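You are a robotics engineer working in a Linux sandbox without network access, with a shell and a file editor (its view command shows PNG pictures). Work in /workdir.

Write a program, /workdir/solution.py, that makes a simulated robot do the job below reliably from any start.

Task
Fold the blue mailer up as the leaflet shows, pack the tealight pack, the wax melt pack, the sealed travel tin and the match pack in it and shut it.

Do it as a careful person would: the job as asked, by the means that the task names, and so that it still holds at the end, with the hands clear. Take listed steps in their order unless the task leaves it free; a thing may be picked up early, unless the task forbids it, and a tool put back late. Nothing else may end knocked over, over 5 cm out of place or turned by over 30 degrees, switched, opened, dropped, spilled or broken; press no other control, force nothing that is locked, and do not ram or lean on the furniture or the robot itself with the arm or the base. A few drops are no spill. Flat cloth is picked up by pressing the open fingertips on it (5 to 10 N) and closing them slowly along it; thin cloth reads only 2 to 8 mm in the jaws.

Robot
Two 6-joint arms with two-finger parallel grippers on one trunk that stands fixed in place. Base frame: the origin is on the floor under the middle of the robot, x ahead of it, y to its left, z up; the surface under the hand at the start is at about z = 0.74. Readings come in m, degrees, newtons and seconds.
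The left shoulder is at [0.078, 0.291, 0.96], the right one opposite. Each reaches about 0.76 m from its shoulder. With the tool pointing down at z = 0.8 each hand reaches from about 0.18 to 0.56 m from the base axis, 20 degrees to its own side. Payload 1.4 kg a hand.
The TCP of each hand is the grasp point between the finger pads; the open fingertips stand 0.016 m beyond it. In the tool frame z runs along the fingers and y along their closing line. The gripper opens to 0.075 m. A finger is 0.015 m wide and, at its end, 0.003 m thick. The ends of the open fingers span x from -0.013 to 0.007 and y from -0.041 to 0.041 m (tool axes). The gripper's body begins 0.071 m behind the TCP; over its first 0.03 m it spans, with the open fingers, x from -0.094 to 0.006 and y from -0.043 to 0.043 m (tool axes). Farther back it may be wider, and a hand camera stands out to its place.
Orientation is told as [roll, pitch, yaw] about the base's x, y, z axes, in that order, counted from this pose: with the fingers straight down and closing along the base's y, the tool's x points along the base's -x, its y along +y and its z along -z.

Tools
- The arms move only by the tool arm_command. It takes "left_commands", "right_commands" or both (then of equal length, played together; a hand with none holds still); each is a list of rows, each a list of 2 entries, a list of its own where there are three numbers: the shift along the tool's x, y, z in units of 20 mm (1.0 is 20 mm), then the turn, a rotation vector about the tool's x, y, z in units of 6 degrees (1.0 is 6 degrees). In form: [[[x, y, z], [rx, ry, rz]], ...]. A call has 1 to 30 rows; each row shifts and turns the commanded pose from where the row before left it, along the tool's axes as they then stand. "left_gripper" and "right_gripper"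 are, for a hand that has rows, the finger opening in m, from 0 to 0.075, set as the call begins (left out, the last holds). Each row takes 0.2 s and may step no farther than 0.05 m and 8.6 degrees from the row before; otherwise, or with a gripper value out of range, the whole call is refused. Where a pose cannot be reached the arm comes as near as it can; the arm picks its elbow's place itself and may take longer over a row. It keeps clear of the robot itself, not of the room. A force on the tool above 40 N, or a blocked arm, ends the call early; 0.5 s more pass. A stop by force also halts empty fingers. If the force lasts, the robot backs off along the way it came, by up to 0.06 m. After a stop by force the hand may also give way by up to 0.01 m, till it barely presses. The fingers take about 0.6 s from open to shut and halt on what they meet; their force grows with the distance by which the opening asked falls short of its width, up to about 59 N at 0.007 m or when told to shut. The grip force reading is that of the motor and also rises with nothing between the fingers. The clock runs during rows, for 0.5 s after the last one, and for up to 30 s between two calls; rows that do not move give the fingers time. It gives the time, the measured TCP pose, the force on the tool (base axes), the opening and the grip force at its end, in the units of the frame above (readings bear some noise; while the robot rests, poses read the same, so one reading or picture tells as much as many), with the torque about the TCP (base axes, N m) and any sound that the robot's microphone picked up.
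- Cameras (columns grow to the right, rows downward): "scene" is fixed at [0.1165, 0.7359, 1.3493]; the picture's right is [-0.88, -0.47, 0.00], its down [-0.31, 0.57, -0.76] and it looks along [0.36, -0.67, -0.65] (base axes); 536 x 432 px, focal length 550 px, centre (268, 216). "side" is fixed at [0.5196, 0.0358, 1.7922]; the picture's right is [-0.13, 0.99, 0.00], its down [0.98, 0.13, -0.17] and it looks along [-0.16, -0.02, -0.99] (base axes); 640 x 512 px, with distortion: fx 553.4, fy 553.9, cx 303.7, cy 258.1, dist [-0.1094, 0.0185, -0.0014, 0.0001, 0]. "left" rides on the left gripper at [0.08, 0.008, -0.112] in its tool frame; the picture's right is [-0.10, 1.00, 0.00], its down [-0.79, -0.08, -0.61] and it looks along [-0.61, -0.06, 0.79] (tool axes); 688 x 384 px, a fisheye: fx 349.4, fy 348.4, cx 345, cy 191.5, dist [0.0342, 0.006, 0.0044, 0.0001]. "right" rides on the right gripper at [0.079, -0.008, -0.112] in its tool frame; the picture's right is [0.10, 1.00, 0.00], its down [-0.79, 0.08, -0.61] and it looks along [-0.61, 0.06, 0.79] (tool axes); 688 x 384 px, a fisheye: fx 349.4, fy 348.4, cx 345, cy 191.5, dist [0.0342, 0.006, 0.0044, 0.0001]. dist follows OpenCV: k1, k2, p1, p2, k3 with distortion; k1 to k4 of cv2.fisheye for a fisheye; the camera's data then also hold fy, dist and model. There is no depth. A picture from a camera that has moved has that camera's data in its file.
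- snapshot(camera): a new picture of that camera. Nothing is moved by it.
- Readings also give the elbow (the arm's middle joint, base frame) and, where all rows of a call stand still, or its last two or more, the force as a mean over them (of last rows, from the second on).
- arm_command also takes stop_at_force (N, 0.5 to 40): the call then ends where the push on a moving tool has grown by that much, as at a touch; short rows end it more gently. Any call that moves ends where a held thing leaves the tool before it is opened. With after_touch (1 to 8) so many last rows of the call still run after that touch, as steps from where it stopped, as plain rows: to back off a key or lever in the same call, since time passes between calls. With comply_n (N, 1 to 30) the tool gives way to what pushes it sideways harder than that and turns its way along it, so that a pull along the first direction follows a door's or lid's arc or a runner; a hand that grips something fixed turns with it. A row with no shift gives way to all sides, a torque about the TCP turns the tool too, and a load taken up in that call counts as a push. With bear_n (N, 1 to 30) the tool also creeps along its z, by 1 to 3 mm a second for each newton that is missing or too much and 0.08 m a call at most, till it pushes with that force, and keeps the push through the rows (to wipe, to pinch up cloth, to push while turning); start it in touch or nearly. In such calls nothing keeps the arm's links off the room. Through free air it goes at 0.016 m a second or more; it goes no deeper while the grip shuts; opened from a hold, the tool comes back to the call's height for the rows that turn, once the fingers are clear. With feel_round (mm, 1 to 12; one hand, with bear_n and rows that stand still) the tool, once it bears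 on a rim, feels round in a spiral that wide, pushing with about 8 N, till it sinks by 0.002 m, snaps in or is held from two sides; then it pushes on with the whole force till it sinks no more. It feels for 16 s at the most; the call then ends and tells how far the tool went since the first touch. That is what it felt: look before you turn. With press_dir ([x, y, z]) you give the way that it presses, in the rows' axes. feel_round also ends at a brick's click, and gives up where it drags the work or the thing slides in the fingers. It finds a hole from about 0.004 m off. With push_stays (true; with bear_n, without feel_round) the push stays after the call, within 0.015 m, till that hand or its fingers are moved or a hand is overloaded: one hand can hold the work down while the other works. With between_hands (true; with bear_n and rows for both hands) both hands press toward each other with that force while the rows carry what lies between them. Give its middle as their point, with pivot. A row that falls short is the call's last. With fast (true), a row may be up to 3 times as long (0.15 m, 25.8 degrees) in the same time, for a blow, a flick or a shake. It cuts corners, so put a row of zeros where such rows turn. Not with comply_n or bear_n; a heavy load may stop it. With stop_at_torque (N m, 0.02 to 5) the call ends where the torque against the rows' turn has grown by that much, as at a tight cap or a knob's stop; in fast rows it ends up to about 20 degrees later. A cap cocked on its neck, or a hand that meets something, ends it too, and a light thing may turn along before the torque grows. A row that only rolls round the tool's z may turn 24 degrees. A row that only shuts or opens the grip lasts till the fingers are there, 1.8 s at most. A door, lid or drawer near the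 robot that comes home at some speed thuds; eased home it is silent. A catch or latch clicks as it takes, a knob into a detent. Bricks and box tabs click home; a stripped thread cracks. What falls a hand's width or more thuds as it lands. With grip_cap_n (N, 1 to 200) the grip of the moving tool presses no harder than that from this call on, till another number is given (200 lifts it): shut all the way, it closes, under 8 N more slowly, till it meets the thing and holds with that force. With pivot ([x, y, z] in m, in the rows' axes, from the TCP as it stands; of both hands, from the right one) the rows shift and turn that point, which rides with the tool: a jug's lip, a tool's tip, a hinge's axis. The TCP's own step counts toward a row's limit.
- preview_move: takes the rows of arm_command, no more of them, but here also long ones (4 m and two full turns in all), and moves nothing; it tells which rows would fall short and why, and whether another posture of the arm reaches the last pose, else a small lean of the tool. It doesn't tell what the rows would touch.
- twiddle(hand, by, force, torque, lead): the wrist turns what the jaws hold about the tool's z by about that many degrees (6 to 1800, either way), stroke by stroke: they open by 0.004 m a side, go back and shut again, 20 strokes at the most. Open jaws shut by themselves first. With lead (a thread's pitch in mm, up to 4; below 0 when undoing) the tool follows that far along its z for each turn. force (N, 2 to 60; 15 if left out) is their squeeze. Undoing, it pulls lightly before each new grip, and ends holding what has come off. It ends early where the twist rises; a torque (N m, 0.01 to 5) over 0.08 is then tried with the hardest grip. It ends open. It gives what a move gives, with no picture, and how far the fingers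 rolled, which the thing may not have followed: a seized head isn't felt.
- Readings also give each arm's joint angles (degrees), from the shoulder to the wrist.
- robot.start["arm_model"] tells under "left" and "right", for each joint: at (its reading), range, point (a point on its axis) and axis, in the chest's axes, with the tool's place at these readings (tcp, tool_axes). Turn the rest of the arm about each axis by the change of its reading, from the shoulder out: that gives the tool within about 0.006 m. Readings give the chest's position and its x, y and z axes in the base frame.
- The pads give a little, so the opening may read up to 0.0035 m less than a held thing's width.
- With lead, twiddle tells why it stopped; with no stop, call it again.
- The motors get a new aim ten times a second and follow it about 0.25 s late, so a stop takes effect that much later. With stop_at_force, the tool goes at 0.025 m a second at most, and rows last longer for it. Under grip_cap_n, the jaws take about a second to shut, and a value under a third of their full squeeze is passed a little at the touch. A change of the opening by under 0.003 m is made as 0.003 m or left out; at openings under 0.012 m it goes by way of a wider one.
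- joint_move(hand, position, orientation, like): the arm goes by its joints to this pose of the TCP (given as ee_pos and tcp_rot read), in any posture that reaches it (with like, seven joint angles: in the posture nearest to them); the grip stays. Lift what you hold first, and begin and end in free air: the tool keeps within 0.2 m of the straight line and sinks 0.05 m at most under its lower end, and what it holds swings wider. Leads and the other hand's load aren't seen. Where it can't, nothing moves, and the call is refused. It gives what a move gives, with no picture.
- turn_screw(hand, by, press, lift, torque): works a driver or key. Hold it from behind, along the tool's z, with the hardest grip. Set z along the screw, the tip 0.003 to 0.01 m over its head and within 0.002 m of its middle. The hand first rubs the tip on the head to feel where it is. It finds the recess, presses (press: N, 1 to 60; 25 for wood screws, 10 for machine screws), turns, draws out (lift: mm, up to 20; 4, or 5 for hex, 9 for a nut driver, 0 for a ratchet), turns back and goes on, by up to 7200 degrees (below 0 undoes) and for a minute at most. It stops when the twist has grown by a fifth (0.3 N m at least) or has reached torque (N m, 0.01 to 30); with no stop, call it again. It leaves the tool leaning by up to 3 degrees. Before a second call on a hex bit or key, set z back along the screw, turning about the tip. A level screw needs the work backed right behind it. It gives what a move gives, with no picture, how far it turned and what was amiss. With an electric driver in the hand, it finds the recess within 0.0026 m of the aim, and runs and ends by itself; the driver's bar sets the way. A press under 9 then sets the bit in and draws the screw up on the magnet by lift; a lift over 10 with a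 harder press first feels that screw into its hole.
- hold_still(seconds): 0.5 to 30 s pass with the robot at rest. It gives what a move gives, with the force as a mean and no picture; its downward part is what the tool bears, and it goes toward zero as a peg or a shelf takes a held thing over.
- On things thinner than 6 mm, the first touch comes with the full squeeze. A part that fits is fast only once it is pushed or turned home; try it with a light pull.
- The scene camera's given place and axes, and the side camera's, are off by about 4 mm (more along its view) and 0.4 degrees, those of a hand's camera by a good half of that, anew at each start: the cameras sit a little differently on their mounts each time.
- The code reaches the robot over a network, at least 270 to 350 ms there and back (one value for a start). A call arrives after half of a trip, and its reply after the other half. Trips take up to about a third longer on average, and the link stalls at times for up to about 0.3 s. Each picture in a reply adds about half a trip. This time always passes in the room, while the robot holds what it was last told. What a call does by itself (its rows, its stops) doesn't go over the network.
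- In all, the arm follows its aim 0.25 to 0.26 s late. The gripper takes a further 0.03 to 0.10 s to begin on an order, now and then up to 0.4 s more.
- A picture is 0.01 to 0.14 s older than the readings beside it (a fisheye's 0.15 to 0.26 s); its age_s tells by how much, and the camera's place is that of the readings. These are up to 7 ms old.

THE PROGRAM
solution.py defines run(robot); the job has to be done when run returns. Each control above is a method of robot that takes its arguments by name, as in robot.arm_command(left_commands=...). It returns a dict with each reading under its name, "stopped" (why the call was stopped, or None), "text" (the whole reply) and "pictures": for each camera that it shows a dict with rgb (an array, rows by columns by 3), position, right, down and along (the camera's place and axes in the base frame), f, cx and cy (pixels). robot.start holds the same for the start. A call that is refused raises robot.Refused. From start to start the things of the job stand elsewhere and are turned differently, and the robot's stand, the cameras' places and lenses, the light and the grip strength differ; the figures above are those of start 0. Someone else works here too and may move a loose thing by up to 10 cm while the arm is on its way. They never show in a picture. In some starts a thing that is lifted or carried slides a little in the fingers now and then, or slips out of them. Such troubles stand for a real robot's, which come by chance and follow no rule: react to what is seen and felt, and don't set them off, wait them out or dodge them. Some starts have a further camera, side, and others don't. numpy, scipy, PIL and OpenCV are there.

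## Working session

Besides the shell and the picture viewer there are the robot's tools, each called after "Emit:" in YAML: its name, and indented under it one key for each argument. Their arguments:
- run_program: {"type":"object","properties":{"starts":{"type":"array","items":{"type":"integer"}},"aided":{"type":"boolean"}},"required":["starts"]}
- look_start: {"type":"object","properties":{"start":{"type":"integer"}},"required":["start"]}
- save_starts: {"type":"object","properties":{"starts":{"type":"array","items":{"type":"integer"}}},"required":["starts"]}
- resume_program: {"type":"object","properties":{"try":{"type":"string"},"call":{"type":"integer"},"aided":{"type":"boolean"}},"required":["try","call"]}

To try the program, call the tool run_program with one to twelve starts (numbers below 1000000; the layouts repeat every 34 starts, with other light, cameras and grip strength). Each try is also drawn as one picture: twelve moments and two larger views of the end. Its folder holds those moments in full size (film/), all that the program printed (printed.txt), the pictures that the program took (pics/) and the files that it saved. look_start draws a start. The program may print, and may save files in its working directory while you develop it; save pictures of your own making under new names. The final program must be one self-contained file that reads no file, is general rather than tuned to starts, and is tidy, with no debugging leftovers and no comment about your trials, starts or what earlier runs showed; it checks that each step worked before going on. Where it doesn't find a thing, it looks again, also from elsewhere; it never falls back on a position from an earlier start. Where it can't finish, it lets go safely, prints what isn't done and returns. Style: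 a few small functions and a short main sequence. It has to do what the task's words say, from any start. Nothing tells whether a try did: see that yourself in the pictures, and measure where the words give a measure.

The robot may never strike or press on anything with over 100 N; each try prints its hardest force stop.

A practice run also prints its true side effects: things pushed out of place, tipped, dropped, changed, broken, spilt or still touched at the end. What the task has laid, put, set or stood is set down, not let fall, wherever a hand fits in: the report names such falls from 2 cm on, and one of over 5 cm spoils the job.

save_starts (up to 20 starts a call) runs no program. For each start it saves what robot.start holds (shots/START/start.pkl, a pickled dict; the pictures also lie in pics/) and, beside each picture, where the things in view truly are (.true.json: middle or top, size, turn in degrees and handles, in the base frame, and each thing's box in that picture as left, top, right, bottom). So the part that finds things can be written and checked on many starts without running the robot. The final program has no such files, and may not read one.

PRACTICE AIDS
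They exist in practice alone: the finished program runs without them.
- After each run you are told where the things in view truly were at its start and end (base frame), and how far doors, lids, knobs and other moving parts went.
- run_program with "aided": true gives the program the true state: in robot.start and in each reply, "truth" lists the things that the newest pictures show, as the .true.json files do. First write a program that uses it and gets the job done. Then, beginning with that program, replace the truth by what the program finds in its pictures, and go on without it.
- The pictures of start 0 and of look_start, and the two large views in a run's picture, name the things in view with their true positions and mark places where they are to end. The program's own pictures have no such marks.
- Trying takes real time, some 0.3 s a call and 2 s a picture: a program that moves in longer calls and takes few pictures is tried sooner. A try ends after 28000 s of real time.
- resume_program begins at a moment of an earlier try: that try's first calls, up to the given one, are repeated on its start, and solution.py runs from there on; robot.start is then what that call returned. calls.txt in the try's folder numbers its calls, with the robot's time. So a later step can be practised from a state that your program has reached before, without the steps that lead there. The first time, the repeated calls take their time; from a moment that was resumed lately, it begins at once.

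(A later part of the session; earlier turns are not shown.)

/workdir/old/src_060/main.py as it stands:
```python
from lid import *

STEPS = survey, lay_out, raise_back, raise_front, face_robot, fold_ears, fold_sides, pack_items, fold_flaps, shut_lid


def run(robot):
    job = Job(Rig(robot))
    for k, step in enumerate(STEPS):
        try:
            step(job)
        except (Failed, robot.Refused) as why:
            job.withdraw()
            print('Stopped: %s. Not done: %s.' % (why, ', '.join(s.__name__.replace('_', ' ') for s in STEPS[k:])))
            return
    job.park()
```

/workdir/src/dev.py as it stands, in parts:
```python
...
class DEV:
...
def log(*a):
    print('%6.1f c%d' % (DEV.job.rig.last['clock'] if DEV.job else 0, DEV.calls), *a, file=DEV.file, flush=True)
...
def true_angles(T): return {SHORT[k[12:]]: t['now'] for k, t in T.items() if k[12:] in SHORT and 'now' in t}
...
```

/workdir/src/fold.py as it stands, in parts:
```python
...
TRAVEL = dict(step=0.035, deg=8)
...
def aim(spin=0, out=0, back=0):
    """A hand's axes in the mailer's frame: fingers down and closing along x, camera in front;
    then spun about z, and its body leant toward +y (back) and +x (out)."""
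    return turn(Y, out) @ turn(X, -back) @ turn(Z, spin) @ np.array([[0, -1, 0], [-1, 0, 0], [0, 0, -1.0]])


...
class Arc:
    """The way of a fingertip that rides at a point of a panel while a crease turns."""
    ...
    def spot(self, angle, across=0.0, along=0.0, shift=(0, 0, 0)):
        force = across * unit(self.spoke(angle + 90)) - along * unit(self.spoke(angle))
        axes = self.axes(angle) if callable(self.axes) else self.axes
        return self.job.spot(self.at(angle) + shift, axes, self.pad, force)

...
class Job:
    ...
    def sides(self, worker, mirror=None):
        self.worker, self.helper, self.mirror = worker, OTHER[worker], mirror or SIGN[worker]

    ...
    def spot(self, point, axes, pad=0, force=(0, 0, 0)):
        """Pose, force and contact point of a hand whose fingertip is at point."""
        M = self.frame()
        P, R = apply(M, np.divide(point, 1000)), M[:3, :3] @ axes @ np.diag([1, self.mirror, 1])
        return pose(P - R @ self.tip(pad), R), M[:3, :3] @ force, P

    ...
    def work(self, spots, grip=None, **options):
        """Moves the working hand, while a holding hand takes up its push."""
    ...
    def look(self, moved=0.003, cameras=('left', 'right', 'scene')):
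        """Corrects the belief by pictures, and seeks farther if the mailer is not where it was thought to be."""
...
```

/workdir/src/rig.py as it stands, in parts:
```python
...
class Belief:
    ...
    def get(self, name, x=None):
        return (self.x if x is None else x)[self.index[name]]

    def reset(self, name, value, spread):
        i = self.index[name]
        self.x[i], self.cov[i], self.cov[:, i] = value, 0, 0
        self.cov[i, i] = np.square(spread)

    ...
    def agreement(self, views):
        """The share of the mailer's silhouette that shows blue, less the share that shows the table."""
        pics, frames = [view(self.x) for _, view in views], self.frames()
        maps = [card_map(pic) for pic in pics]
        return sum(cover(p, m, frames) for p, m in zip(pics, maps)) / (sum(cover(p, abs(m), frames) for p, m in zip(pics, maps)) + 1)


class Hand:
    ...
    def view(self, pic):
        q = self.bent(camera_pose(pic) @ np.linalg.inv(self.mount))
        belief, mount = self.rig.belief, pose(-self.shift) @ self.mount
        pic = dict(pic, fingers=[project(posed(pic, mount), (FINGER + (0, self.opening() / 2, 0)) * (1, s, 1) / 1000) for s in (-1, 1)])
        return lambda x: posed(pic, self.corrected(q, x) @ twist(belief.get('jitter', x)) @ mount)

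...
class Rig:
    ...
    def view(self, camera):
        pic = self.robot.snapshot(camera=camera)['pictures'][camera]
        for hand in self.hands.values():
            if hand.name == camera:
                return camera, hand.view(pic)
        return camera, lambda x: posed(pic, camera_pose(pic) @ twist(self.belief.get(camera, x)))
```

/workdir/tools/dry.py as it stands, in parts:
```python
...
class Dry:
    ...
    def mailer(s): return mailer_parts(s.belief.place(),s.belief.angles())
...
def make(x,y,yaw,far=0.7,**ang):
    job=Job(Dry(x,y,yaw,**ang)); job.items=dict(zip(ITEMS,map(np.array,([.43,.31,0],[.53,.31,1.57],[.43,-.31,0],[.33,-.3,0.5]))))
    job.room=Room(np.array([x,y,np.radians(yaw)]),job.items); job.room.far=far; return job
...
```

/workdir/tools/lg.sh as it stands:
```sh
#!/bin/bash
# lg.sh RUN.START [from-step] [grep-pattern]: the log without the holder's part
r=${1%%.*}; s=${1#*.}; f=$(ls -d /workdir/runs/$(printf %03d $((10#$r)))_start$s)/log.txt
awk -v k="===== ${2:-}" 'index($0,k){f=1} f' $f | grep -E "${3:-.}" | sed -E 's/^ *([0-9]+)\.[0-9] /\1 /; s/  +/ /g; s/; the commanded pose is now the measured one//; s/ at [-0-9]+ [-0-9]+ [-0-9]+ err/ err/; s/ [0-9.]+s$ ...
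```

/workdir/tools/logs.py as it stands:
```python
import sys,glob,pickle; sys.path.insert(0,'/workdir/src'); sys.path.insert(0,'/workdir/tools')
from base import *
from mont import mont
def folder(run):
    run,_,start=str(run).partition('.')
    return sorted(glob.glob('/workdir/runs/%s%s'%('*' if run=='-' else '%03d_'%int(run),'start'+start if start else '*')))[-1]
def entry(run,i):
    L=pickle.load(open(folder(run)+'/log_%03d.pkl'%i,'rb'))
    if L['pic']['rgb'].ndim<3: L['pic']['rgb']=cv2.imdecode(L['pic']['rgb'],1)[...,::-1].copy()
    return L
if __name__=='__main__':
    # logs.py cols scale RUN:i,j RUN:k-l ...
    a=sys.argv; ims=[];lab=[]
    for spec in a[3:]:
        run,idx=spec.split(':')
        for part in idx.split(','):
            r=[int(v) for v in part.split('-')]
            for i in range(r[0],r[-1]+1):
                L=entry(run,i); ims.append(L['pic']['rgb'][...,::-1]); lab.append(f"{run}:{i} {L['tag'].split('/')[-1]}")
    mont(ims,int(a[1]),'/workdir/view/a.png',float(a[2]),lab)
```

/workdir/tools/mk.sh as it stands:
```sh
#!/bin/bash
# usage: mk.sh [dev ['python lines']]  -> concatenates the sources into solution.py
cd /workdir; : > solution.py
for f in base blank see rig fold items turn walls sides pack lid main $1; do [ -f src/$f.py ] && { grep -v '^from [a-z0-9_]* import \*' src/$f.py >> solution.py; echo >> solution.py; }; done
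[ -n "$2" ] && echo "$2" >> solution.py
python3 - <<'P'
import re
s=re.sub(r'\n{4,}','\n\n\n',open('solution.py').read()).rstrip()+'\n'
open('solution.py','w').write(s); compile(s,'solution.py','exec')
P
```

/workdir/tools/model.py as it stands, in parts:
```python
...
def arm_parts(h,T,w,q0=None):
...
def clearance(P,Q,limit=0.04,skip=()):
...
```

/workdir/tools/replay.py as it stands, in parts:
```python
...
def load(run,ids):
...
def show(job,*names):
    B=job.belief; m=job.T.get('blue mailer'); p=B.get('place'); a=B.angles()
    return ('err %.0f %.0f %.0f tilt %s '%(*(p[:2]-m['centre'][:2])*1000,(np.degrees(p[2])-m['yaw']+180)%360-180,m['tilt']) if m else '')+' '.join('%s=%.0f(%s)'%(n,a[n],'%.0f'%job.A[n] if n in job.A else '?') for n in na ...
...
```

Emit:
run_program:
  starts: [2,6,13]
  aided: true

```text
start 2: the program ran to its end; ended at 462 s after 248 calls; force stops 0; side effects: sampler box front is still touched; picture: runs/064_start2/film.png
truly, at the start (base frame, m): blue mailer middle [0.312, -0.066, 0.741], turned -109.0 degrees; tealight pack middle [0.271, 0.24, 0.749], turned -80.0 degrees; blue mailer inside top [0.316, -0.067, 0.743], turned -109.0 degrees; wax melt pack middle [0.51, 0.255, 0.749], turned -25.0 degrees; sealed travel tin middle [0.273, -0.382, 0.75], turned -158.0 degrees; match pack middle [0.598, -0.283, 0.748], turned -77.0 degrees; blue mailer left wall top middle [0.362, 0.08, 0.741], turned to 0.0 degrees (shut 90.0, open 0.0); blue mailer left inner wall middle [0.372, 0.111, 0.741], turned to 0.0 degrees (shut 90.0, open 0.0); blue mailer left outer wall middle [0.351, 0.05, 0.741], turned to -0.0 degrees (shut 90.0, open 0.0); blue mailer left front ear middle [0.267, 0.072, 0.741],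 turned to -0.0 degrees (shut 90.0, open 0.0); blue mailer left back ear middle [0.431, 0.016, 0.741], turned to 0.0 degrees (shut 90.0, open 0.0); blue mailer front wall middle [0.229, -0.038, 0.741], turned to 0.0 degrees (shut 90.0, open 0.0); blue mailer right outer wall middle [0.272, -0.182, 0.741], turned to -0.0 degrees (shut 90.0, open 0.0); blue mailer right wall top middle [0.262, -0.213, 0.741], turned to 0.0 degrees (shut 90.0, open 0.0); blue mailer right back ear middle [0.357, -0.204, 0.741], turned to 0.0 degrees (shut 90.0, open 0.0); blue mailer back wall middle [0.395, -0.095, 0.741], turned to -0.0 degrees (shut 90.0, open 0.0)
truly, at the end (base frame, m): blue mailer middle [0.405, 0.004, 0.742], turned -88.0 degrees; tealight pack middle [0.318, 0.302, 0.749], turned 0.0 degrees; blue mailer inside top [0.409, 0.004, 0.743], turned -88.0 degrees; wax melt pack middle [0.436, 0.302, 0.749], turned 0.0 degrees; sealed travel tin middle [0.273, -0.382, 0.75], turned -158.0 degrees; match pack middle [0.598, -0.283, 0.748], turned -77.0 degrees; blue mailer left front ear middle [0.369, 0.09, 0.769], turned to 95.9 degrees (shut 90.0, open 0.0); blue mailer front wall middle [0.346, 0.002, 0.77], turned to 90.5 degrees (shut 90.0, open 0.0); blue mailer right wall top middle [0.41, -0.151, 0.742], turned to 0.1 degrees (shut 90.0, open 0.0); blue mailer right inner wall middle [0.411, -0.183, 0.742], turned to -0.0 degrees (shut 90.0, open 0.0); blue mailer right outer wall middle [0.409, -0.119, 0.742], turned to 0.0 degrees (shut 90.0, open 0.0); blue mailer right front ear middle [0.375, -0.085, 0.769], turned to 95.9 degrees (shut 90.0, open 0.0); blue mailer left outer wall middle [0.401, 0.126, 0.742], turned to 0.1 degrees (shut 90.0, open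 0.0); blue mailer left back ear middle [0.446, 0.092, 0.777], turned to 96.9 degrees (shut 90.0, open 0.0); blue mailer right back ear middle [0.452, -0.081, 0.776], turned to 98.7 degrees (shut 90.0, open 0.0); blue mailer left wall top middle [0.4, 0.158, 0.742], turned to 0.0 degrees (shut 90.0, open 0.0)
truly, parts that move: blue mailer left wall top turns from 90 (shut) to 0 (open) degrees: 0 at the start, 0 to 0 on the way, 0 at the end; blue mailer left inner wall turns from 90 (shut) to 0 (open) degrees: 0 at the start, 0 to 0 on the way, -0 at the end; blue mailer left outer wall turns from 90 (shut) to 0 (open) degrees: -0 at the start, -0 to 0.7 on the way, 0.1 at the end; blue mailer left front ear turns from 90 (shut) to 0 (open) degrees: -0 at the start, -25.7 to 166.5 on the way, 95.9 at the end; blue mailer left back ear turns from 90 (shut) to 0 (open) degrees: 0 at the start, -31.9 to 169.4 on the way, 96.9 at the end; blue mailer front wall turns from 90 (shut) to 0 (open) degrees: 0 at the start, 0 to 145.9 on the way, 90.5 at the end; blue mailer right outer wall turns from 90 (shut) to 0 (open) degrees: -0 at the start, -0 to 0.9 on the way, 0 at the end; blue mailer right wall top turns from 90 (shut) to 0 (open) degrees: 0 at the start, 0 to 0.1 on the way, 0.1 at the end
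retry at 399 c212: an ear does not stay in
END 458.2

start 6: the program ran to its end; ended at 431 s after 226 calls; force stops 0; side effects: sampler box front is still touched; picture: runs/064_start6/film.png
truly, at the start (base frame, m): blue mailer middle [0.387, 0.045, 0.741], turned 32.0 degrees; tealight pack middle [0.316, 0.408, 0.749], turned -76.0 degrees; blue mailer inside top [0.385, 0.049, 0.743], turned 32.0 degrees; wax melt pack middle [0.457, 0.42, 0.749], turned 178.0 degrees; sealed travel tin middle [0.224, -0.147, 0.75], turned 100.0 degrees; match pack middle [0.429, -0.24, 0.748], turned -46.0 degrees; blue mailer lid middle [0.295, 0.194, 0.741], turned to -0.0 degrees (shut 90.0, open 0.0); blue mailer tuck flap middle [0.252, 0.264, 0.741], turned to -0.0 degrees (shut 90.0, open 0.0); blue mailer left wall top middle [0.256, -0.036, 0.741], turned to 0.0 degrees (shut 90.0, open 0.0); blue mailer right lid wing middle [0.382, 0.249, 0.741], turned to 0.0 degrees (shut 90.0, open 0.0); blue mailer left inner wall middle [0.229, -0.053, 0.741], turned to 0.0 degrees (shut 90.0, open 0.0); blue mailer left outer wall middle [0.283, -0.019, 0.741], turned to -0.0 degrees (shut 90.0, open 0.0); blue mailer left front ear middle [0.334, -0.089, 0.741], turned to -0.0 degrees (shut 90.0, open 0.0); blue mailer left back ear middle [0.243, 0.058, 0.741], turned to 0.0 degrees (shut 90.0, open 0.0); blue mailer back wall middle [0.341, 0.12, 0.741], turned to -0.0 degrees (shut 90.0, open 0.0); blue mailer right back ear middle [0.44, 0.18, 0.741], turned to 0.0 degrees (shut 90.0, open 0.0)
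truly, at the end (base frame, m): blue mailer middle [0.411, 0.0, 0.741], turned -92.0 degrees; tealight pack middle [0.316, 0.408, 0.749], turned -76.0 degrees; blue mailer inside top [0.415, 0.0, 0.743], turned -92.0 degrees; wax melt pack middle [0.457, 0.42, 0.749], turned 178.0 degrees; sealed travel tin middle [0.339, -0.299, 0.75], turned 140.0 degrees; match pack middle [0.435, -0.305, 0.748], turned 0.0 degrees; blue mailer right front ear middle [0.375, -0.086, 0.769], turned to 96.1 degrees (shut 90.0, open 0.0); blue mailer front wall middle [0.352, 0.002, 0.77], turned to 89.8 degrees (shut 90.0, open 0.0); blue mailer left inner wall middle [0.417, 0.186, 0.742], turned to -0.0 degrees (shut 90.0, open 0.0); blue mailer left wall top middle [0.416, 0.155, 0.742], turned to -0.0 degrees (shut 90.0, open 0.0); blue mailer left outer wall middle [0.415, 0.122, 0.742], turned to 0.0 degrees (shut 90.0, open 0.0); blue mailer left front ear middle [0.381, 0.088, 0.769], turned to 96.2 degrees (shut 90.0, open 0.0); blue mailer right outer wall middle [0.407, -0.123, 0.742], turned to 0.0 degrees (shut 90.0, open 0.0); blue mailer right back ear middle [0.453, -0.088, 0.777], turned to 98.9 degrees (shut 90.0, open 0.0); blue mailer left back ear middle [0.459, 0.084, 0.777], turned to 99.1 degrees (shut 90.0, open 0.0); blue mailer right wall top middle [0.406, -0.155, 0.742], turned to -0.0 degrees (shut 90.0, open 0.0)
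truly, parts that move: blue mailer lid turns from 90 (shut) to 0 (open) degrees: -0 at the start, -7.8 to 28.2 on the way, 0.4 at the end; blue mailer tuck flap turns from 90 (shut) to 0 (open) degrees: -0 at the start, -0 to 6 on the way, 1.3 at the end; blue mailer left wall top turns from 90 (shut) to 0 (open) degrees: 0 at the start, 0 to 0 on the way, -0 at the end; blue mailer right lid wing turns from 90 (shut) to 0 (open) degrees: 0 at the start, 0 to 0 on the way, 0 at the end; blue mailer left inner wall turns from 90 (shut) to 0 (open) degrees: 0 at the start, 0 to 0 on the way, -0 at the end; blue mailer left outer wall turns from 90 (shut) to 0 (open) degrees: -0 at the start, -0 to 0.9 on the way, 0 at the end; blue mailer left front ear turns from 90 (shut) to 0 (open) degrees: -0 at the start, -17.9 to 167 on the way, 96.2 at the end; blue mailer left back ear turns from 90 (shut) to 0 (open) degrees: 0 at the start, -27.9 to 172 on the way, 99.1 at the end
END 426.9

start 13: the program ran to its end; ended at 362 s after 197 calls; force stops 0; side effects: sampler box front is still touched; picture: runs/064_start13/film.png
truly, at the start (base frame, m): blue mailer middle [0.372, -0.021, 0.741], turned -80.0 degrees; tealight pack middle [0.356, 0.316, 0.749], turned 169.0 degrees; blue mailer inside top [0.376, -0.02, 0.743], turned -80.0 degrees; wax melt pack middle [0.514, 0.309, 0.749], turned 70.0 degrees; sealed travel tin middle [0.486, -0.399, 0.75], turned -78.0 degrees; match pack middle [0.567, -0.309, 0.748], turned -77.0 degrees; blue mailer left outer wall middle [0.352, 0.1, 0.741], turned to -0.0 degrees (shut 90.0, open 0.0); blue mailer left wall top middle [0.346, 0.132, 0.741], turned to 0.0 degrees (shut 90.0, open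 0.0); blue mailer left inner wall middle [0.341, 0.163, 0.741], turned to 0.0 degrees (shut 90.0, open 0.0); blue mailer left front ear middle [0.267, 0.079, 0.741], turned to -0.0 degrees (shut 90.0, open 0.0); blue mailer left back ear middle [0.438, 0.108, 0.741], turned to 0.0 degrees (shut 90.0, open 0.0); blue mailer front wall middle [0.286, -0.036, 0.741], turned to 0.0 degrees (shut 90.0, open 0.0); blue mailer right front ear middle [0.307, -0.15, 0.741], turned to -0.0 degrees (shut 90.0, open 0.0); blue mailer right outer wall middle [0.393, -0.141, 0.741], turned to -0.0 degrees (shut 90.0, open 0.0); blue mailer back wall middle [0.459, -0.006, 0.741], turned to -0.0 degrees (shut 90.0, open 0.0); blue mailer right wall top middle [0.399, -0.173, 0.741], turned to 0.0 degrees (shut 90.0, open 0.0)
truly, at the end (base frame, m): blue mailer middle [0.406, -0.001, 0.741], turned -90.0 degrees; tealight pack middle [0.356, 0.316, 0.749], turned 169.0 degrees; blue mailer inside top [0.41, -0.001, 0.743], turned -90.0 degrees; wax melt pack middle [0.514, 0.309, 0.749], turned 70.0 degrees; sealed travel tin middle [0.486, -0.399, 0.75], turned -78.0 degrees; match pack middle [0.567, -0.309, 0.748], turned -77.0 degrees; blue mailer right front ear middle [0.372, -0.088, 0.769], turned to 96.2 degrees (shut 90.0, open 0.0); blue mailer front wall middle [0.347, -0.001, 0.77], turned to 89.8 degrees (shut 90.0, open 0.0); blue mailer left wall top middle [0.406, 0.154, 0.742], turned to 0.0 degrees (shut 90.0, open 0.0); blue mailer left inner wall middle [0.406, 0.186, 0.742], turned to -0.0 degrees (shut 90.0, open 0.0); blue mailer left outer wall middle [0.406, 0.122, 0.742], turned to 0.0 degrees (shut 90.0, open 0.0); blue mailer left front ear middle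 [0.373, 0.087, 0.769], turned to 95.7 degrees (shut 90.0, open 0.0); blue mailer right outer wall middle [0.405, -0.123, 0.742], turned to 0.0 degrees (shut 90.0, open 0.0); blue mailer right back ear middle [0.451, -0.087, 0.777], turned to 98.6 degrees (shut 90.0, open 0.0); blue mailer left back ear middle [0.451, 0.085, 0.777], turned to 99.0 degrees (shut 90.0, open 0.0); blue mailer right wall top middle [0.405, -0.156, 0.742], turned to 0.0 degrees (shut 90.0, open 0.0)
truly, parts that move: blue mailer left outer wall turns from 90 (shut) to 0 (open) degrees: -0 at the start, -0 to 0.9 on the way, 0 at the end; blue mailer left wall top turns from 90 (shut) to 0 (open) degrees: 0 at the start, 0 to 0 on the way, 0 at the end; blue mailer left inner wall turns from 90 (shut) to 0 (open) degrees: 0 at the start, 0 to 0 on the way, -0 at the end; blue mailer left front ear turns from 90 (shut) to 0 (open) degrees: -0 at the start, -30.2 to 166.4 on the way, 95.7 at the end; blue mailer left back ear turns from 90 (shut) to 0 (open) degrees: 0 at the start, -37.8 to 172 on the way, 99 at the end; blue mailer front wall turns from 90 (shut) to 0 (open) degrees: 0 at the start, 0 to 147.7 on the way, 89.8 at the end; blue mailer right front ear turns from 90 (shut) to 0 (open) degrees: -0 at the start, -30.2 to 166.3 on the way, 96.2 at the end; blue mailer right outer wall turns from 90 (shut) to 0 (open) degrees: -0 at the start, -0 to 0.7 on the way, 0 at the end
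END 357.9
```

```bash
cd /workdir; for s in 2 6 13; do echo "== $s"; W=175 tools/lg.sh 64.$s raise_back 'LOOK|PEEK|WITHDRAW|=====' | grep -vE 'crack_lid' | cut -d' ' -f1,3- ; done; W=150 tools/lg.sh 64.2 fold_ears 'fold_ear|sweep|felt' | sed -E 's/\| R [^|]*//' | sed -n 1,60p | grep -A9 -m1 'fold_ear | L'
```

```text
== 2
114 ===== raise_back
122 #30 LOOK hover n627 ag0.99 err -5 0 0
145 #36 LOOK hover n558 ag0.99 err -6 0 0
199 #39 LOOK push_back_wall n467 ag0.99 err -6 0 0 back=88(88) lid=2(3) bearL=-16(-15) bearR=-15(-15)
199 ===== raise_front
219 #42 LOOK hover n492 ag0.98 err -5 0 0 TILT9 back=87(85) lid=1(5) bearR=-14(-11)
248 #45 LOOK raise_front n545 ag0.99 err -5 1 0 front=87(85) fearL=-10(-9) fearR=-10(-9)
248 ===== fold_ears
253 #48 LOOK hover n637 ag0.99 err -5 0 0
269 #51 LOOK face_robot n629 ag0.98 err -5 -0 -0
275 #54 LOOK hover n437 ag0.98 err -5 -0 -0
308 #57 LOOK fold_ear n552 ag0.99 err -6 1 -0 front=89(90) bearL=96(97)
329 #60 LOOK fold_ear n524 ag0.99 err -6 0 -0 back=76(75) fearL=85(96)
340 #63 LOOK hover n542 ag0.98 err -6 1 -0 front=88(85) fearL=86(96)
373 #66 LOOK fold_ear n428 ag0.97 err -7 -3 0 front=89(90) fearL=85(96) bearR=25(21) wingR=0(62)
399 #69 LOOK fold_ear n399 ag0.97 err -7 -2 -0 fearL=85(96) bearR=48(99) wingR=0(63)
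399 !! WITHDRAW an ear does not stay in
399 #70 PEEK failed err -6 -2 -0 front=89(90) back=67(?) lid=4(?) fearL=85(96) bearL=96(97) fearR=-10(-9) bearR=48(99) wingR=0(63)
423 #74 LOOK regain n934 ag0.93 err -6 0 0 fearL=85(96) wingR=0(63)
432 #77 LOOK hover n448 ag0.95 err -7 1 0 front=89(85) bearL=102(97) wingR=0(63)
458 #80 LOOK fold_ear n368 ag0.96 err -7 -0 0 front=90(90) bearL=101(97) fearR=98(96) bearR=48(99)
458 #83 PEEK end err -7 -0 0 front=90(90) back=69(?) lid=5(?) fearL=92(96) bearL=101(97) fearR=98(96) bearR=48(99) wingR=0(?)
== 6
132 ===== raise_back
141 #36 LOOK hover n671 ag1.00 err -8 0 1
165 #42 LOOK hover n573 ag0.99 err -8 -0 1
221 #45 LOOK push_back_wall n589 ag1.00 err -7 -0 1 back=86(86) lid=-2(-1) bearR=-14(-13)
221 ===== raise_front
241 #48 LOOK hover n424 ag1.00 err -7 -2 1 TILT13 back=84(82) bearL=-12(-10)
275 #51 LOOK raise_front n420 ag0.99 err -8 -1 1 front=87(84) fearL=-4(-5) fearR=-5(-5)
275 ===== fold_ears
281 #54 LOOK hover n518 ag0.99 err -8 -1 1
297 #57 LOOK face_robot n500 ag0.98 err -9 -1 1
304 #60 LOOK hover n428 ag0.98 err -9 -1 1
337 #63 LOOK fold_ear n473 ag0.98 err -8 -0 0 front=91(90) bearR=99(99)
359 #66 LOOK fold_ear n465 ag0.99 err -8 -1 0 back=73(72) fearR=101(96)
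371 #69 LOOK hover n488 ag0.98 err -8 -0 0 front=91(84) fearR=101(96)
404 #72 LOOK fold_ear n479 ag0.99 err -8 0 -0 front=90(90) bearL=102(99) fearR=101(96)
426 #75 LOOK fold_ear n482 ag0.99 err -8 -0 0 fearL=94(96) fearR=102(96)
426 #78 PEEK end err -8 -0 0 front=90(90) back=69(?) fearL=94(96) bearL=102(99) fearR=102(96) bearR=100(99)
== 13
74 ===== raise_back
82 #28 LOOK hover n483 ag1.00 err -8 0 1
105 #34 LOOK hover n477 ag1.00 err -8 0 1
162 #37 LOOK push_back_wall n439 ag1.00 err -9 1 0 back=88(88) lid=0(1) bearL=-22(-19) bearR=-20(-19)
162 ===== raise_front
181 #40 LOOK hover n473 ag1.00 err -8 -0 0 TILT8 back=87(86) bearL=-14(-14)
211 #43 LOOK raise_front n488 ag0.99 err -8 -1 0 front=88(86) fearL=-12(-13) fearR=-12(-13)
211 ===== fold_ears
217 #46 LOOK hover n538 ag0.99 err -8 -1 0
232 #49 LOOK face_robot n529 ag0.99 err -7 0 0
238 #52 LOOK hover n398 ag0.98 err -7 2 0
271 #55 LOOK fold_ear n518 ag0.98 err -8 0 -0 front=90(89) bearR=94(99)
292 #58 LOOK fold_ear n484 ag0.98 err -8 -0 0 fearR=79(96) bearR=94(99)
303 #61 LOOK hover n550 ag0.97 err -9 0 0 front=90(86) fearR=78(96) bearR=94(99)
336 #64 LOOK fold_ear n512 ag0.99 err -9 0 -0 front=91(90) bearL=102(99) fearR=79(96)
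357 #67 LOOK fold_ear n493 ag0.99 err -8 0 0 fearL=89(96) fearR=79(96)
357 #70 PEEK end err -8 0 0 front=91(90) back=69(?) lid=3(?) fearL=89(96) bearL=102(99) fearR=79(96) bearR=95(99)
286 c159 fold_ear | L 113 108 16 e -0 -0 2 F -0.3 0.0 -0.4 w0.0 
289 c160 sweep | L 133 54 12 e -1 -5 -4 F 1.5 -1.3 0.7 w0.0 
289 c160 felt bear 10>16.2 T1.1
293 c161 sweep | L 110 20 16 e -1 -1 -3 F 1.3 -3.0 2.9 w0.0 
293 c161 felt bear 70>72.0 T0.3
297 c162 sweep | L 63 21 21 e -3 -1 3 F -1.0 1.0 -1.5 w0.0 
297 c162 felt bear 130>132.3 T1.5
298 c163 sweep | L 53 34 24 e -4 4 5 F -0.4 0.4 -0.5 w0.0 
298 c163 felt bear 145>152.5 T0.5
300 c164 fold_ear | L 43 58 27 e -5 12 10 F 0.1 0.5 -0.3 w0.0 
```

```bash
cd /workdir; W=150 tools/lg.sh 64.2 fold_ears | sed -n '/#63/,/#69/p' | sed -E 's/\| L [^|]*//'; for s in 6 13; do W=150 tools/lg.sh 64.$s fold_ears 'fold_ear \||sweep' | sed -E 's/\| R [^|]*//' | grep -A5 -m1 'fold_ear | L'; done; python3 tools/logs.py 3 0.7 64.2:61-66
```

```text
340 c187 #63 LOOK hover n542 ag0.98 err -6 1 -0 front=88(85) fearL=86(96)
344 c188 pinch 
346 c189 pinch 
348 c190 bear 
352 c191 fold_ear | R 116 111 20 e 2 3 7 F -2.5 1.6 -2.0 w0.0
355 c192 sweep | R 134 55 16 e -0 -4 -1 F -0.9 0.4 -0.7 w0.0
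355 c192 felt bear 10>14.7 T-0.4
358 c193 sweep | R 119 24 18 e 8 3 -1 F -1.6 0.2 -0.5 w0.0
358 c193 felt bear 70>59.0 T1.0
362 c194 sweep | R 63 34 35 e -8 14 16 F -2.5 2.5 -4.3 w0.0
362 c194 felt bear 124>143.4 T3.8
364 c195 sweep | R 44 53 43 e -14 24 24 F -1.9 2.6 -2.9 w0.0
364 c195 felt bear 145>177.6 T3.1
365 c196 fold_ear | R 45 68 36 e -3 22 19 F -1.2 2.0 -3.2 w0.0
373 c198 fold_ear | R 162 28 70 e -1 3 2 F 0.2 0.1 0.2 w0.0
373 c201 #66 LOOK fold_ear n428 ag0.97 err -7 -3 0 front=89(90) fearL=85(96) bearR=25(21) wingR=0(62)
378 c202 fold_ear | R 112 112 20 e -1 4 6 F -1.3 0.9 -1.1 w0.0
381 c203 sweep | R 134 52 15 e -1 -7 -1 F -1.1 1.1 -0.8 w0.0
381 c203 felt bear 10>18.6 T-1.0
385 c204 sweep | R 124 25 17 e 13 5 -2 F -1.0 0.7 -0.3 w0.0
385 c204 felt bear 70>53.8 T0.2
388 c205 sweep | R 68 25 30 e -7 7 10 F -2.6 2.5 -3.4 w0.0
388 c205 felt bear 119>130.1 T3.7
390 c206 sweep | R 44 49 40 e -13 20 21 F -1.3 2.2 -2.3 w0.0
390 c206 felt bear 145>173.2 T2.6
391 c207 fold_ear | R 41 64 34 e -7 17 17 F -0.6 1.7 -2.3 w0.0
399 c209 fold_ear | R 163 28 68 e 1 3 -0 F 0.9 -1.5 1.8 w0.0
399 c212 #69 LOOK fold_ear n399 ag0.97 err -7 -2 -0 fearL=85(96) bearR=48(99) wingR=0(63)
```

View /workdir/view/a.png

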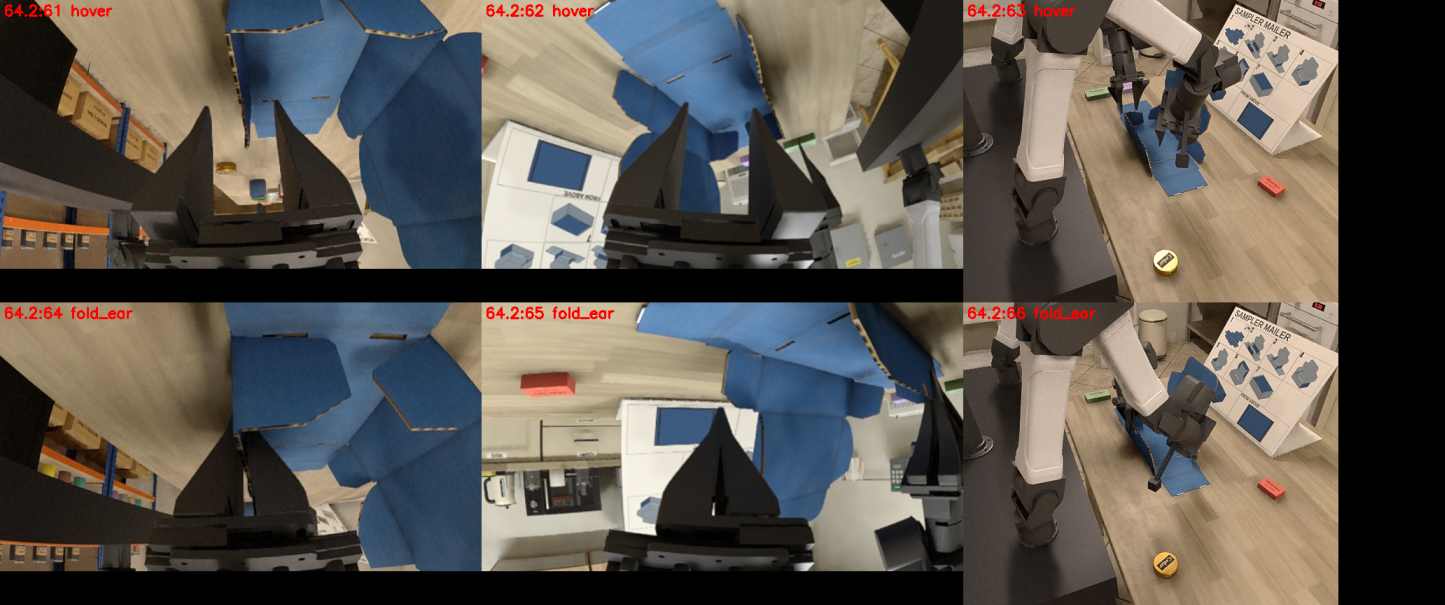

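```bash
cd /workdir; cat > /tmp/e8.py <<'E'
import sys; sys.path.insert(0,'/workdir/tools')
from dry import *
knots, leans = (-20, 10, 40, 55, 70, 85, 100), ((-10, 0, 5, 28, 55, 85, 90), (47, 47, 43, 34, 32, 32, 36), (-10, -15, -32, -38, -35, -22, -20))
if len(sys.argv)>1: knots,leans=eval(sys.argv[1])
for back in (66,75,82,88):
    job=make(0.405,0,-90,far=0.61,back=back,front=85,lid=2,bearL=-30,bearR=-30,fearL=-8,fearR=-8); job.sides('R'); G=[g for g in job.rig.mailer() if g[0] in('wingR','lid')]
    arc=Arc(job,'bear',(134,74,-5),lambda a: aim(*(np.interp(a, knots, v) for v in leans)),back=86); o=''
    for a,sh in [(-50,(40,18,45)),(-50,(20,14,22)),(-50,(0,10,0))]+[(a,(0,0,0)) for a in (-35,-20,-5,10,25,40,55,70,85,100,130,160)]:
        P,q,m=arm_parts('R',arc.spot(a,shift=sh)[0],0)
        c=min([(d,p) for d,p,b in clearance(P,G,0.05)]+[(50,'')]); o+=' %d:%d%s'%(a,c[0],c[1][:1])
    print(back,o)
E
python3 /tmp/e8.py; sed -n 1,24p tools/model.py
```

```text
66  -50:40f -50:30f -50:15r -35:28r -20:37r -5:44r 10:45f 25:45f 40:50 55:50 70:50 85:50 100:50 130:50 160:41r
75  -50:46f -50:34f -50:16r -35:24r -20:33r -5:39r 10:43r 25:43f 40:43f 55:47f 70:47r 85:50 100:50 130:46r 160:28r
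82  -50:50 -50:41r -50:26r -35:24r -20:30r -5:37r 10:40r 25:40r 40:37f 55:36f 70:29r 85:42r 100:42r 130:34r 160:17r
88  -50:50 -50:49f -50:36r -35:28r -20:30r -5:34r 10:38r 25:37r 40:35f 55:25r 70:14r 85:26r 100:31r 130:25r 160:8r
import sys; sys.path.insert(0,'/workdir/tools'); sys.path.insert(0,'/workdir/src')
from kins import *
from blank import *
from scipy.spatial import ConvexHull, cKDTree
def boxv(x,y,z): return np.array([[a,b,c] for a in x for b in y for c in z],float)
def cyl(a,b,r,n=10):
    a,b=np.array(a,float),np.array(b,float); d=unit(b-a); u=unit(np.cross(d,[.3,.5,.8])); v=np.cross(d,u)
    return np.array([p+r*(np.cos(t)*u+np.sin(t)*v) for p in (a,b) for t in np.arange(n)*2*np.pi/n])
SECT=[(16,-6,2.5),(-10,-31,7.5),(-30,-50,15),(-50,-70,26),(-58,-78,29),(-72,-80,29)]
def hand_parts(w,h='L'):
    w=w*1000; P=[]
    for s in (-1,1):
        for (z0,x0,t0),(z1,x1,t1) in zip(SECT,SECT[1:]):
            P.append(('f%+d'%s,np.vstack([boxv((x0,7),(s*w/2,s*(w/2+t0)),(z0,)),boxv((x1,7),(s*w/2,s*(w/2+t1)),(z1,))])))
    P.append(('rail',boxv((-94,7),(-45,45),(-100,-71))))
    P.append(('motor',cyl((-44,0,-100),(-44,0,-170),30)))
    y=8 if h=='L' else -8
    P.append(('rod',cyl((-15,0,-128),(85,y,-121),5,6)))
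    P.append(('cam',boxv((-12,12),(-12,12),(-12,12))@turn([0,1,0],37).T+[87,y,-121]))
    return [(n,v/1000) for n,v in P]
def arm_parts(h,T,w,q0=None):
    K=KIN[h]; q,m=K.ik(T,q0); F,pts,ax=K.fk(q)
    P=[(n,apply(T,v)) for n,v in hand_parts(w,h)]
    wc=apply(T,[-0.044,0,-0.166])
```

```bash
cd /workdir; cat > /tmp/x1.py <<'E'
def ex(job):
    knots, leans = (-20, 10, 40, 55, 70, 85, 100), ((-10, 0, 5, 28, 55, 85, 90), (47, 47, 43, 34, 32, 32, 36), (-10, -15, -32, -38, -35, -22, -20))
    arc = Arc(job, 'bear', (134, 74, -5), lambda a: aim(*(np.interp(a, knots, v) for v in leans)), back=86)
    def pk(tag):
        DEV.fresh={}; job.rig.view('scene'); job.rig.view('left'); job.rig.view('right'); A=true_angles(DEV.fresh); log('PK',tag,{k:A.get(k) for k in ('back','lid','wingR','bearR')})
    pk('before')
    job.work([arc.spot(-50, shift=(40,18,45))], grip=0, **TRAVEL); pk('above')
    job.work([arc.spot(-50, shift=(0,10,0))], **TRAVEL); pk('start')
    for a in (-20,10,40,55,70,85,100):
        job.work([arc.spot(a,1.2)],step=0.008); pk(a)
DEV.experiment=ex; DEV.resume="064_start2"; DEV.call=190
E
tools/mk.sh dev "$(cat /tmp/x1.py)"
```

```text
(no output)
```

Emit:
resume_program:
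  try: "064_start2"
  call: 190
  aided: true

```text
start 2: the program ran to its end; ended at 383 s after 42 calls; force stops 0; side effects: sampler box front is still touched; sampler box right dust is still touched; picture: runs/065_start2/film.png
truly, at the start (base frame, m): blue mailer middle [0.312, -0.066, 0.741], turned -109.0 degrees; tealight pack middle [0.271, 0.24, 0.749], turned -80.0 degrees; blue mailer inside top [0.316, -0.067, 0.743], turned -109.0 degrees; wax melt pack middle [0.51, 0.255, 0.749], turned -25.0 degrees; sealed travel tin middle [0.273, -0.382, 0.75], turned -158.0 degrees; match pack middle [0.598, -0.283, 0.748], turned -77.0 degrees; blue mailer left wall top middle [0.362, 0.08, 0.741], turned to 0.0 degrees (shut 90.0, open 0.0); blue mailer left inner wall middle [0.372, 0.111, 0.741], turned to 0.0 degrees (shut 90.0, open 0.0); blue mailer left outer wall middle [0.351, 0.05, 0.741], turned to -0.0 degrees (shut 90.0, open 0.0); blue mailer left front ear middle [0.267, 0.072, 0.741], turned to -0.0 degrees (shut 90.0, open 0.0); blue mailer left back ear middle [0.431, 0.016, 0.741], turned to 0.0 degrees (shut 90.0, open 0.0); blue mailer front wall middle [0.229, -0.038, 0.741], turned to 0.0 degrees (shut 90.0, open 0.0); blue mailer right outer wall middle [0.272, -0.182, 0.741], turned to -0.0 degrees (shut 90.0, open 0.0); blue mailer right wall top middle [0.262, -0.213, 0.741], turned to 0.0 degrees (shut 90.0, open 0.0); blue mailer right back ear middle [0.357, -0.204, 0.741], turned to 0.0 degrees (shut 90.0, open 0.0); blue mailer back wall middle [0.395, -0.095, 0.741], turned to -0.0 degrees (shut 90.0, open 0.0)
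truly, at the end (base frame, m): blue mailer middle [0.411, 0.005, 0.742], turned -88.0 degrees; tealight pack middle [0.318, 0.302, 0.749], turned 0.0 degrees; blue mailer inside top [0.415, 0.005, 0.743], turned -88.0 degrees; wax melt pack middle [0.436, 0.302, 0.749], turned 0.0 degrees; sealed travel tin middle [0.273, -0.382, 0.75], turned -158.0 degrees; match pack middle [0.598, -0.283, 0.748], turned -77.0 degrees; blue mailer right outer wall middle [0.415, -0.118, 0.742], turned to 0.0 degrees (shut 90.0, open 0.0); blue mailer left front ear middle [0.375, 0.091, 0.769], turned to 95.9 degrees (shut 90.0, open 0.0); blue mailer right back ear middle [0.464, -0.108, 0.769], turned to 22.5 degrees (shut 90.0, open 0.0); blue mailer front wall middle [0.352, 0.003, 0.77], turned to 90.1 degrees (shut 90.0, open 0.0); blue mailer right wall top middle [0.416, -0.15, 0.742], turned to 0.1 degrees (shut 90.0, open 0.0); blue mailer right front ear middle [0.351, -0.113, 0.769], turned to -9.4 degrees (shut 90.0, open 0.0); blue mailer right inner wall middle [0.416, -0.182, 0.742], turned to 0.0 degrees (shut 90.0, open 0.0); blue mailer right lid wing middle [0.45, -0.065, 0.856], turned to 120.6 degrees (shut 90.0, open 0.0); blue mailer left outer wall middle [0.407, 0.127, 0.742], turned to 0.1 degrees (shut 90.0, open 0.0); blue mailer left back ear middle [0.442, 0.092, 0.77], turned to 97.0 degrees (shut 90.0, open 0.0)
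truly, parts that move: blue mailer left wall top turns from 90 (shut) to 0 (open) degrees: 0 at the start, 0 to 0 on the way, 0 at the end; blue mailer left inner wall turns from 90 (shut) to 0 (open) degrees: 0 at the start, 0 to 0 on the way, -0 at the end; blue mailer left outer wall turns from 90 (shut) to 0 (open) degrees: -0 at the start, -0 to 0.7 on the way, 0.1 at the end; blue mailer left front ear turns from 90 (shut) to 0 (open) degrees: -0 at the start, -25.7 to 166.5 on the way, 95.9 at the end; blue mailer left back ear turns from 90 (shut) to 0 (open) degrees: 0 at the start, -31.9 to 169.4 on the way, 97 at the end; blue mailer front wall turns from 90 (shut) to 0 (open) degrees: 0 at the start, 0 to 145.9 on the way, 90.1 at the end; blue mailer right outer wall turns from 90 (shut) to 0 (open) degrees: -0 at the start, -0 to 0.9 on the way, 0 at the end; blue mailer right wall top turns from 90 (shut) to 0 (open) degrees: 0 at the start, 0 to 0.1 on the way, 0.1 at the end
resumed None 190 clock 348.7 348.7 ee off 0.0001
END 379.4
```

```bash
cd /workdir; grep -E 'PK| ex ' runs/065_start2/log.txt | sed -E 's/\| L [^|]*//' | cut -c1-130; python3 tools/logs.py 4 0.65 65.2:7,10,13,16,19,22,25,28
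```

```text
 348.7 c193 PK before {'back': 75.0, 'lid': None, 'wingR': 0.1, 'bearR': None}
 353.2 c194   ex  | R 155 117 63 e 2 1 4 F -1.8 1.2 -1.1 w0.0
 353.2 c197 PK above {'back': 75.0, 'lid': None, 'wingR': 0.1, 'bearR': -11.4}
 356.1 c198   ex  | R 113 112 21 e -0 4 7 F -1.8 1.3 -1.6 w0.0
 356.1 c201 PK start {'back': 75.0, 'lid': None, 'wingR': 0.1, 'bearR': -11.4}
 359.5 c202   ex  | R 129 77 13 e 0 -4 -1 F -0.3 0.3 -0.2 w0.0
 359.5 c205 PK -20 {'back': None, 'lid': None, 'wingR': 0.1, 'bearR': -1.6}
 362.8 c206   ex  | R 134 55 16 e -1 -4 0 F -1.0 0.6 -0.9 w0.0
 362.8 c209 PK 10 {'back': None, 'lid': None, 'wingR': 0.1, 'bearR': 16.6}
 366.0 c210   ex  | R 128 35 18 e -0 -1 0 F -1.7 1.0 -1.0 w0.0
 366.0 c213 PK 40 {'back': None, 'lid': None, 'wingR': 0.1, 'bearR': 41.3}
 369.5 c214   ex  | R 133 33 17 e 12 5 -1 F -2.6 1.0 -1.4 w0.0
 369.5 c217 PK 55 {'back': None, 'lid': None, 'wingR': 2.8, 'bearR': 43.2}
 372.9 c218   ex  | R 115 19 16 e 4 -2 -3 F -1.1 -0.2 0.6 w0.0
 372.9 c221 PK 70 {'back': None, 'lid': None, 'wingR': 90.8, 'bearR': 22.5}
 376.5 c222   ex  | R 105 18 20 e 5 1 1 F -2.4 1.6 -2.4 w0.0
 376.5 c225 PK 85 {'back': None, 'lid': None, 'wingR': 115.7, 'bearR': 22.5}
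 379.4 c226   ex  | R 91 18 23 e 2 2 3 F -3.0 2.2 -3.5 w0.0
 379.4 c229 PK 100 {'back': None, 'lid': None, 'wingR': 120.6, 'bearR': 22.5}
```

View /workdir/view/a.png

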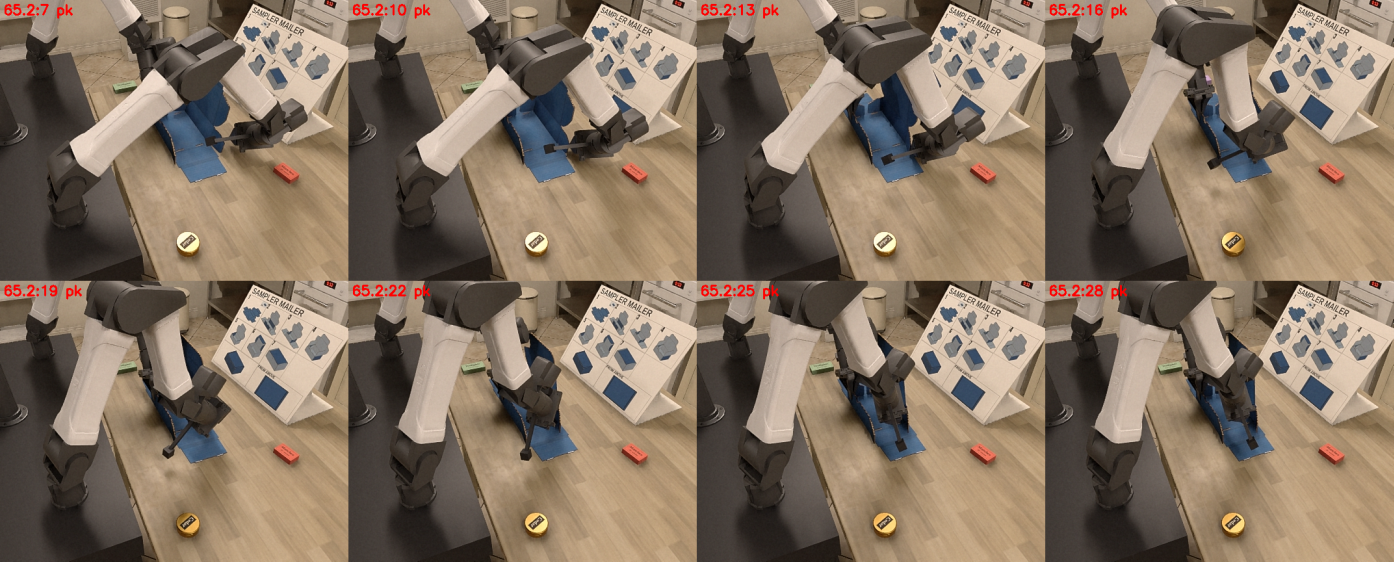

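```bash
cd /workdir; cp runs/064_start2/state_lay_out*.pkl runs/065_start2/ ; cat > /tmp/r3.py <<'E'
import sys; sys.path.insert(0,'/workdir/tools')
from replay import *
for i in (7,10,13,16,19):
    job=load('65.2',range(i,i+3)); B=job.belief
    B.reset('back',85,12); B.reset('lid',4,3); B.reset('bearR',job.A['bearR'],2); B.reset('wingR',job.A['wingR'],1)
    v=job.look(); print(i,show(job,'back','lid','bearR','wingR'),'ag %.2f'%B.agreement(v),flush=True)
E
python3 /tmp/r3.py; python3 tools/logs.py 2 1 65.2:17,18,20,21
```

```text
7 err -7 0 -0 tilt 0 back=76(75) lid=5(?) bearR=-11(-11) wingR=0(0) ag 0.99
10 err -7 -0 -0 tilt 0 back=80(?) lid=4(?) bearR=-1(-2) wingR=0(0) ag 0.99
13 err -7 0 -0 tilt 0 back=86(?) lid=4(?) bearR=17(17) wingR=0(0) ag 0.99
16 err -7 -0 -0 tilt 0 back=92(?) lid=4(?) bearR=42(41) wingR=0(0) ag 0.98
19 err -6 -0 -0 tilt 0 back=93(?) lid=6(?) bearR=43(43) wingR=3(3) ag 0.98
```

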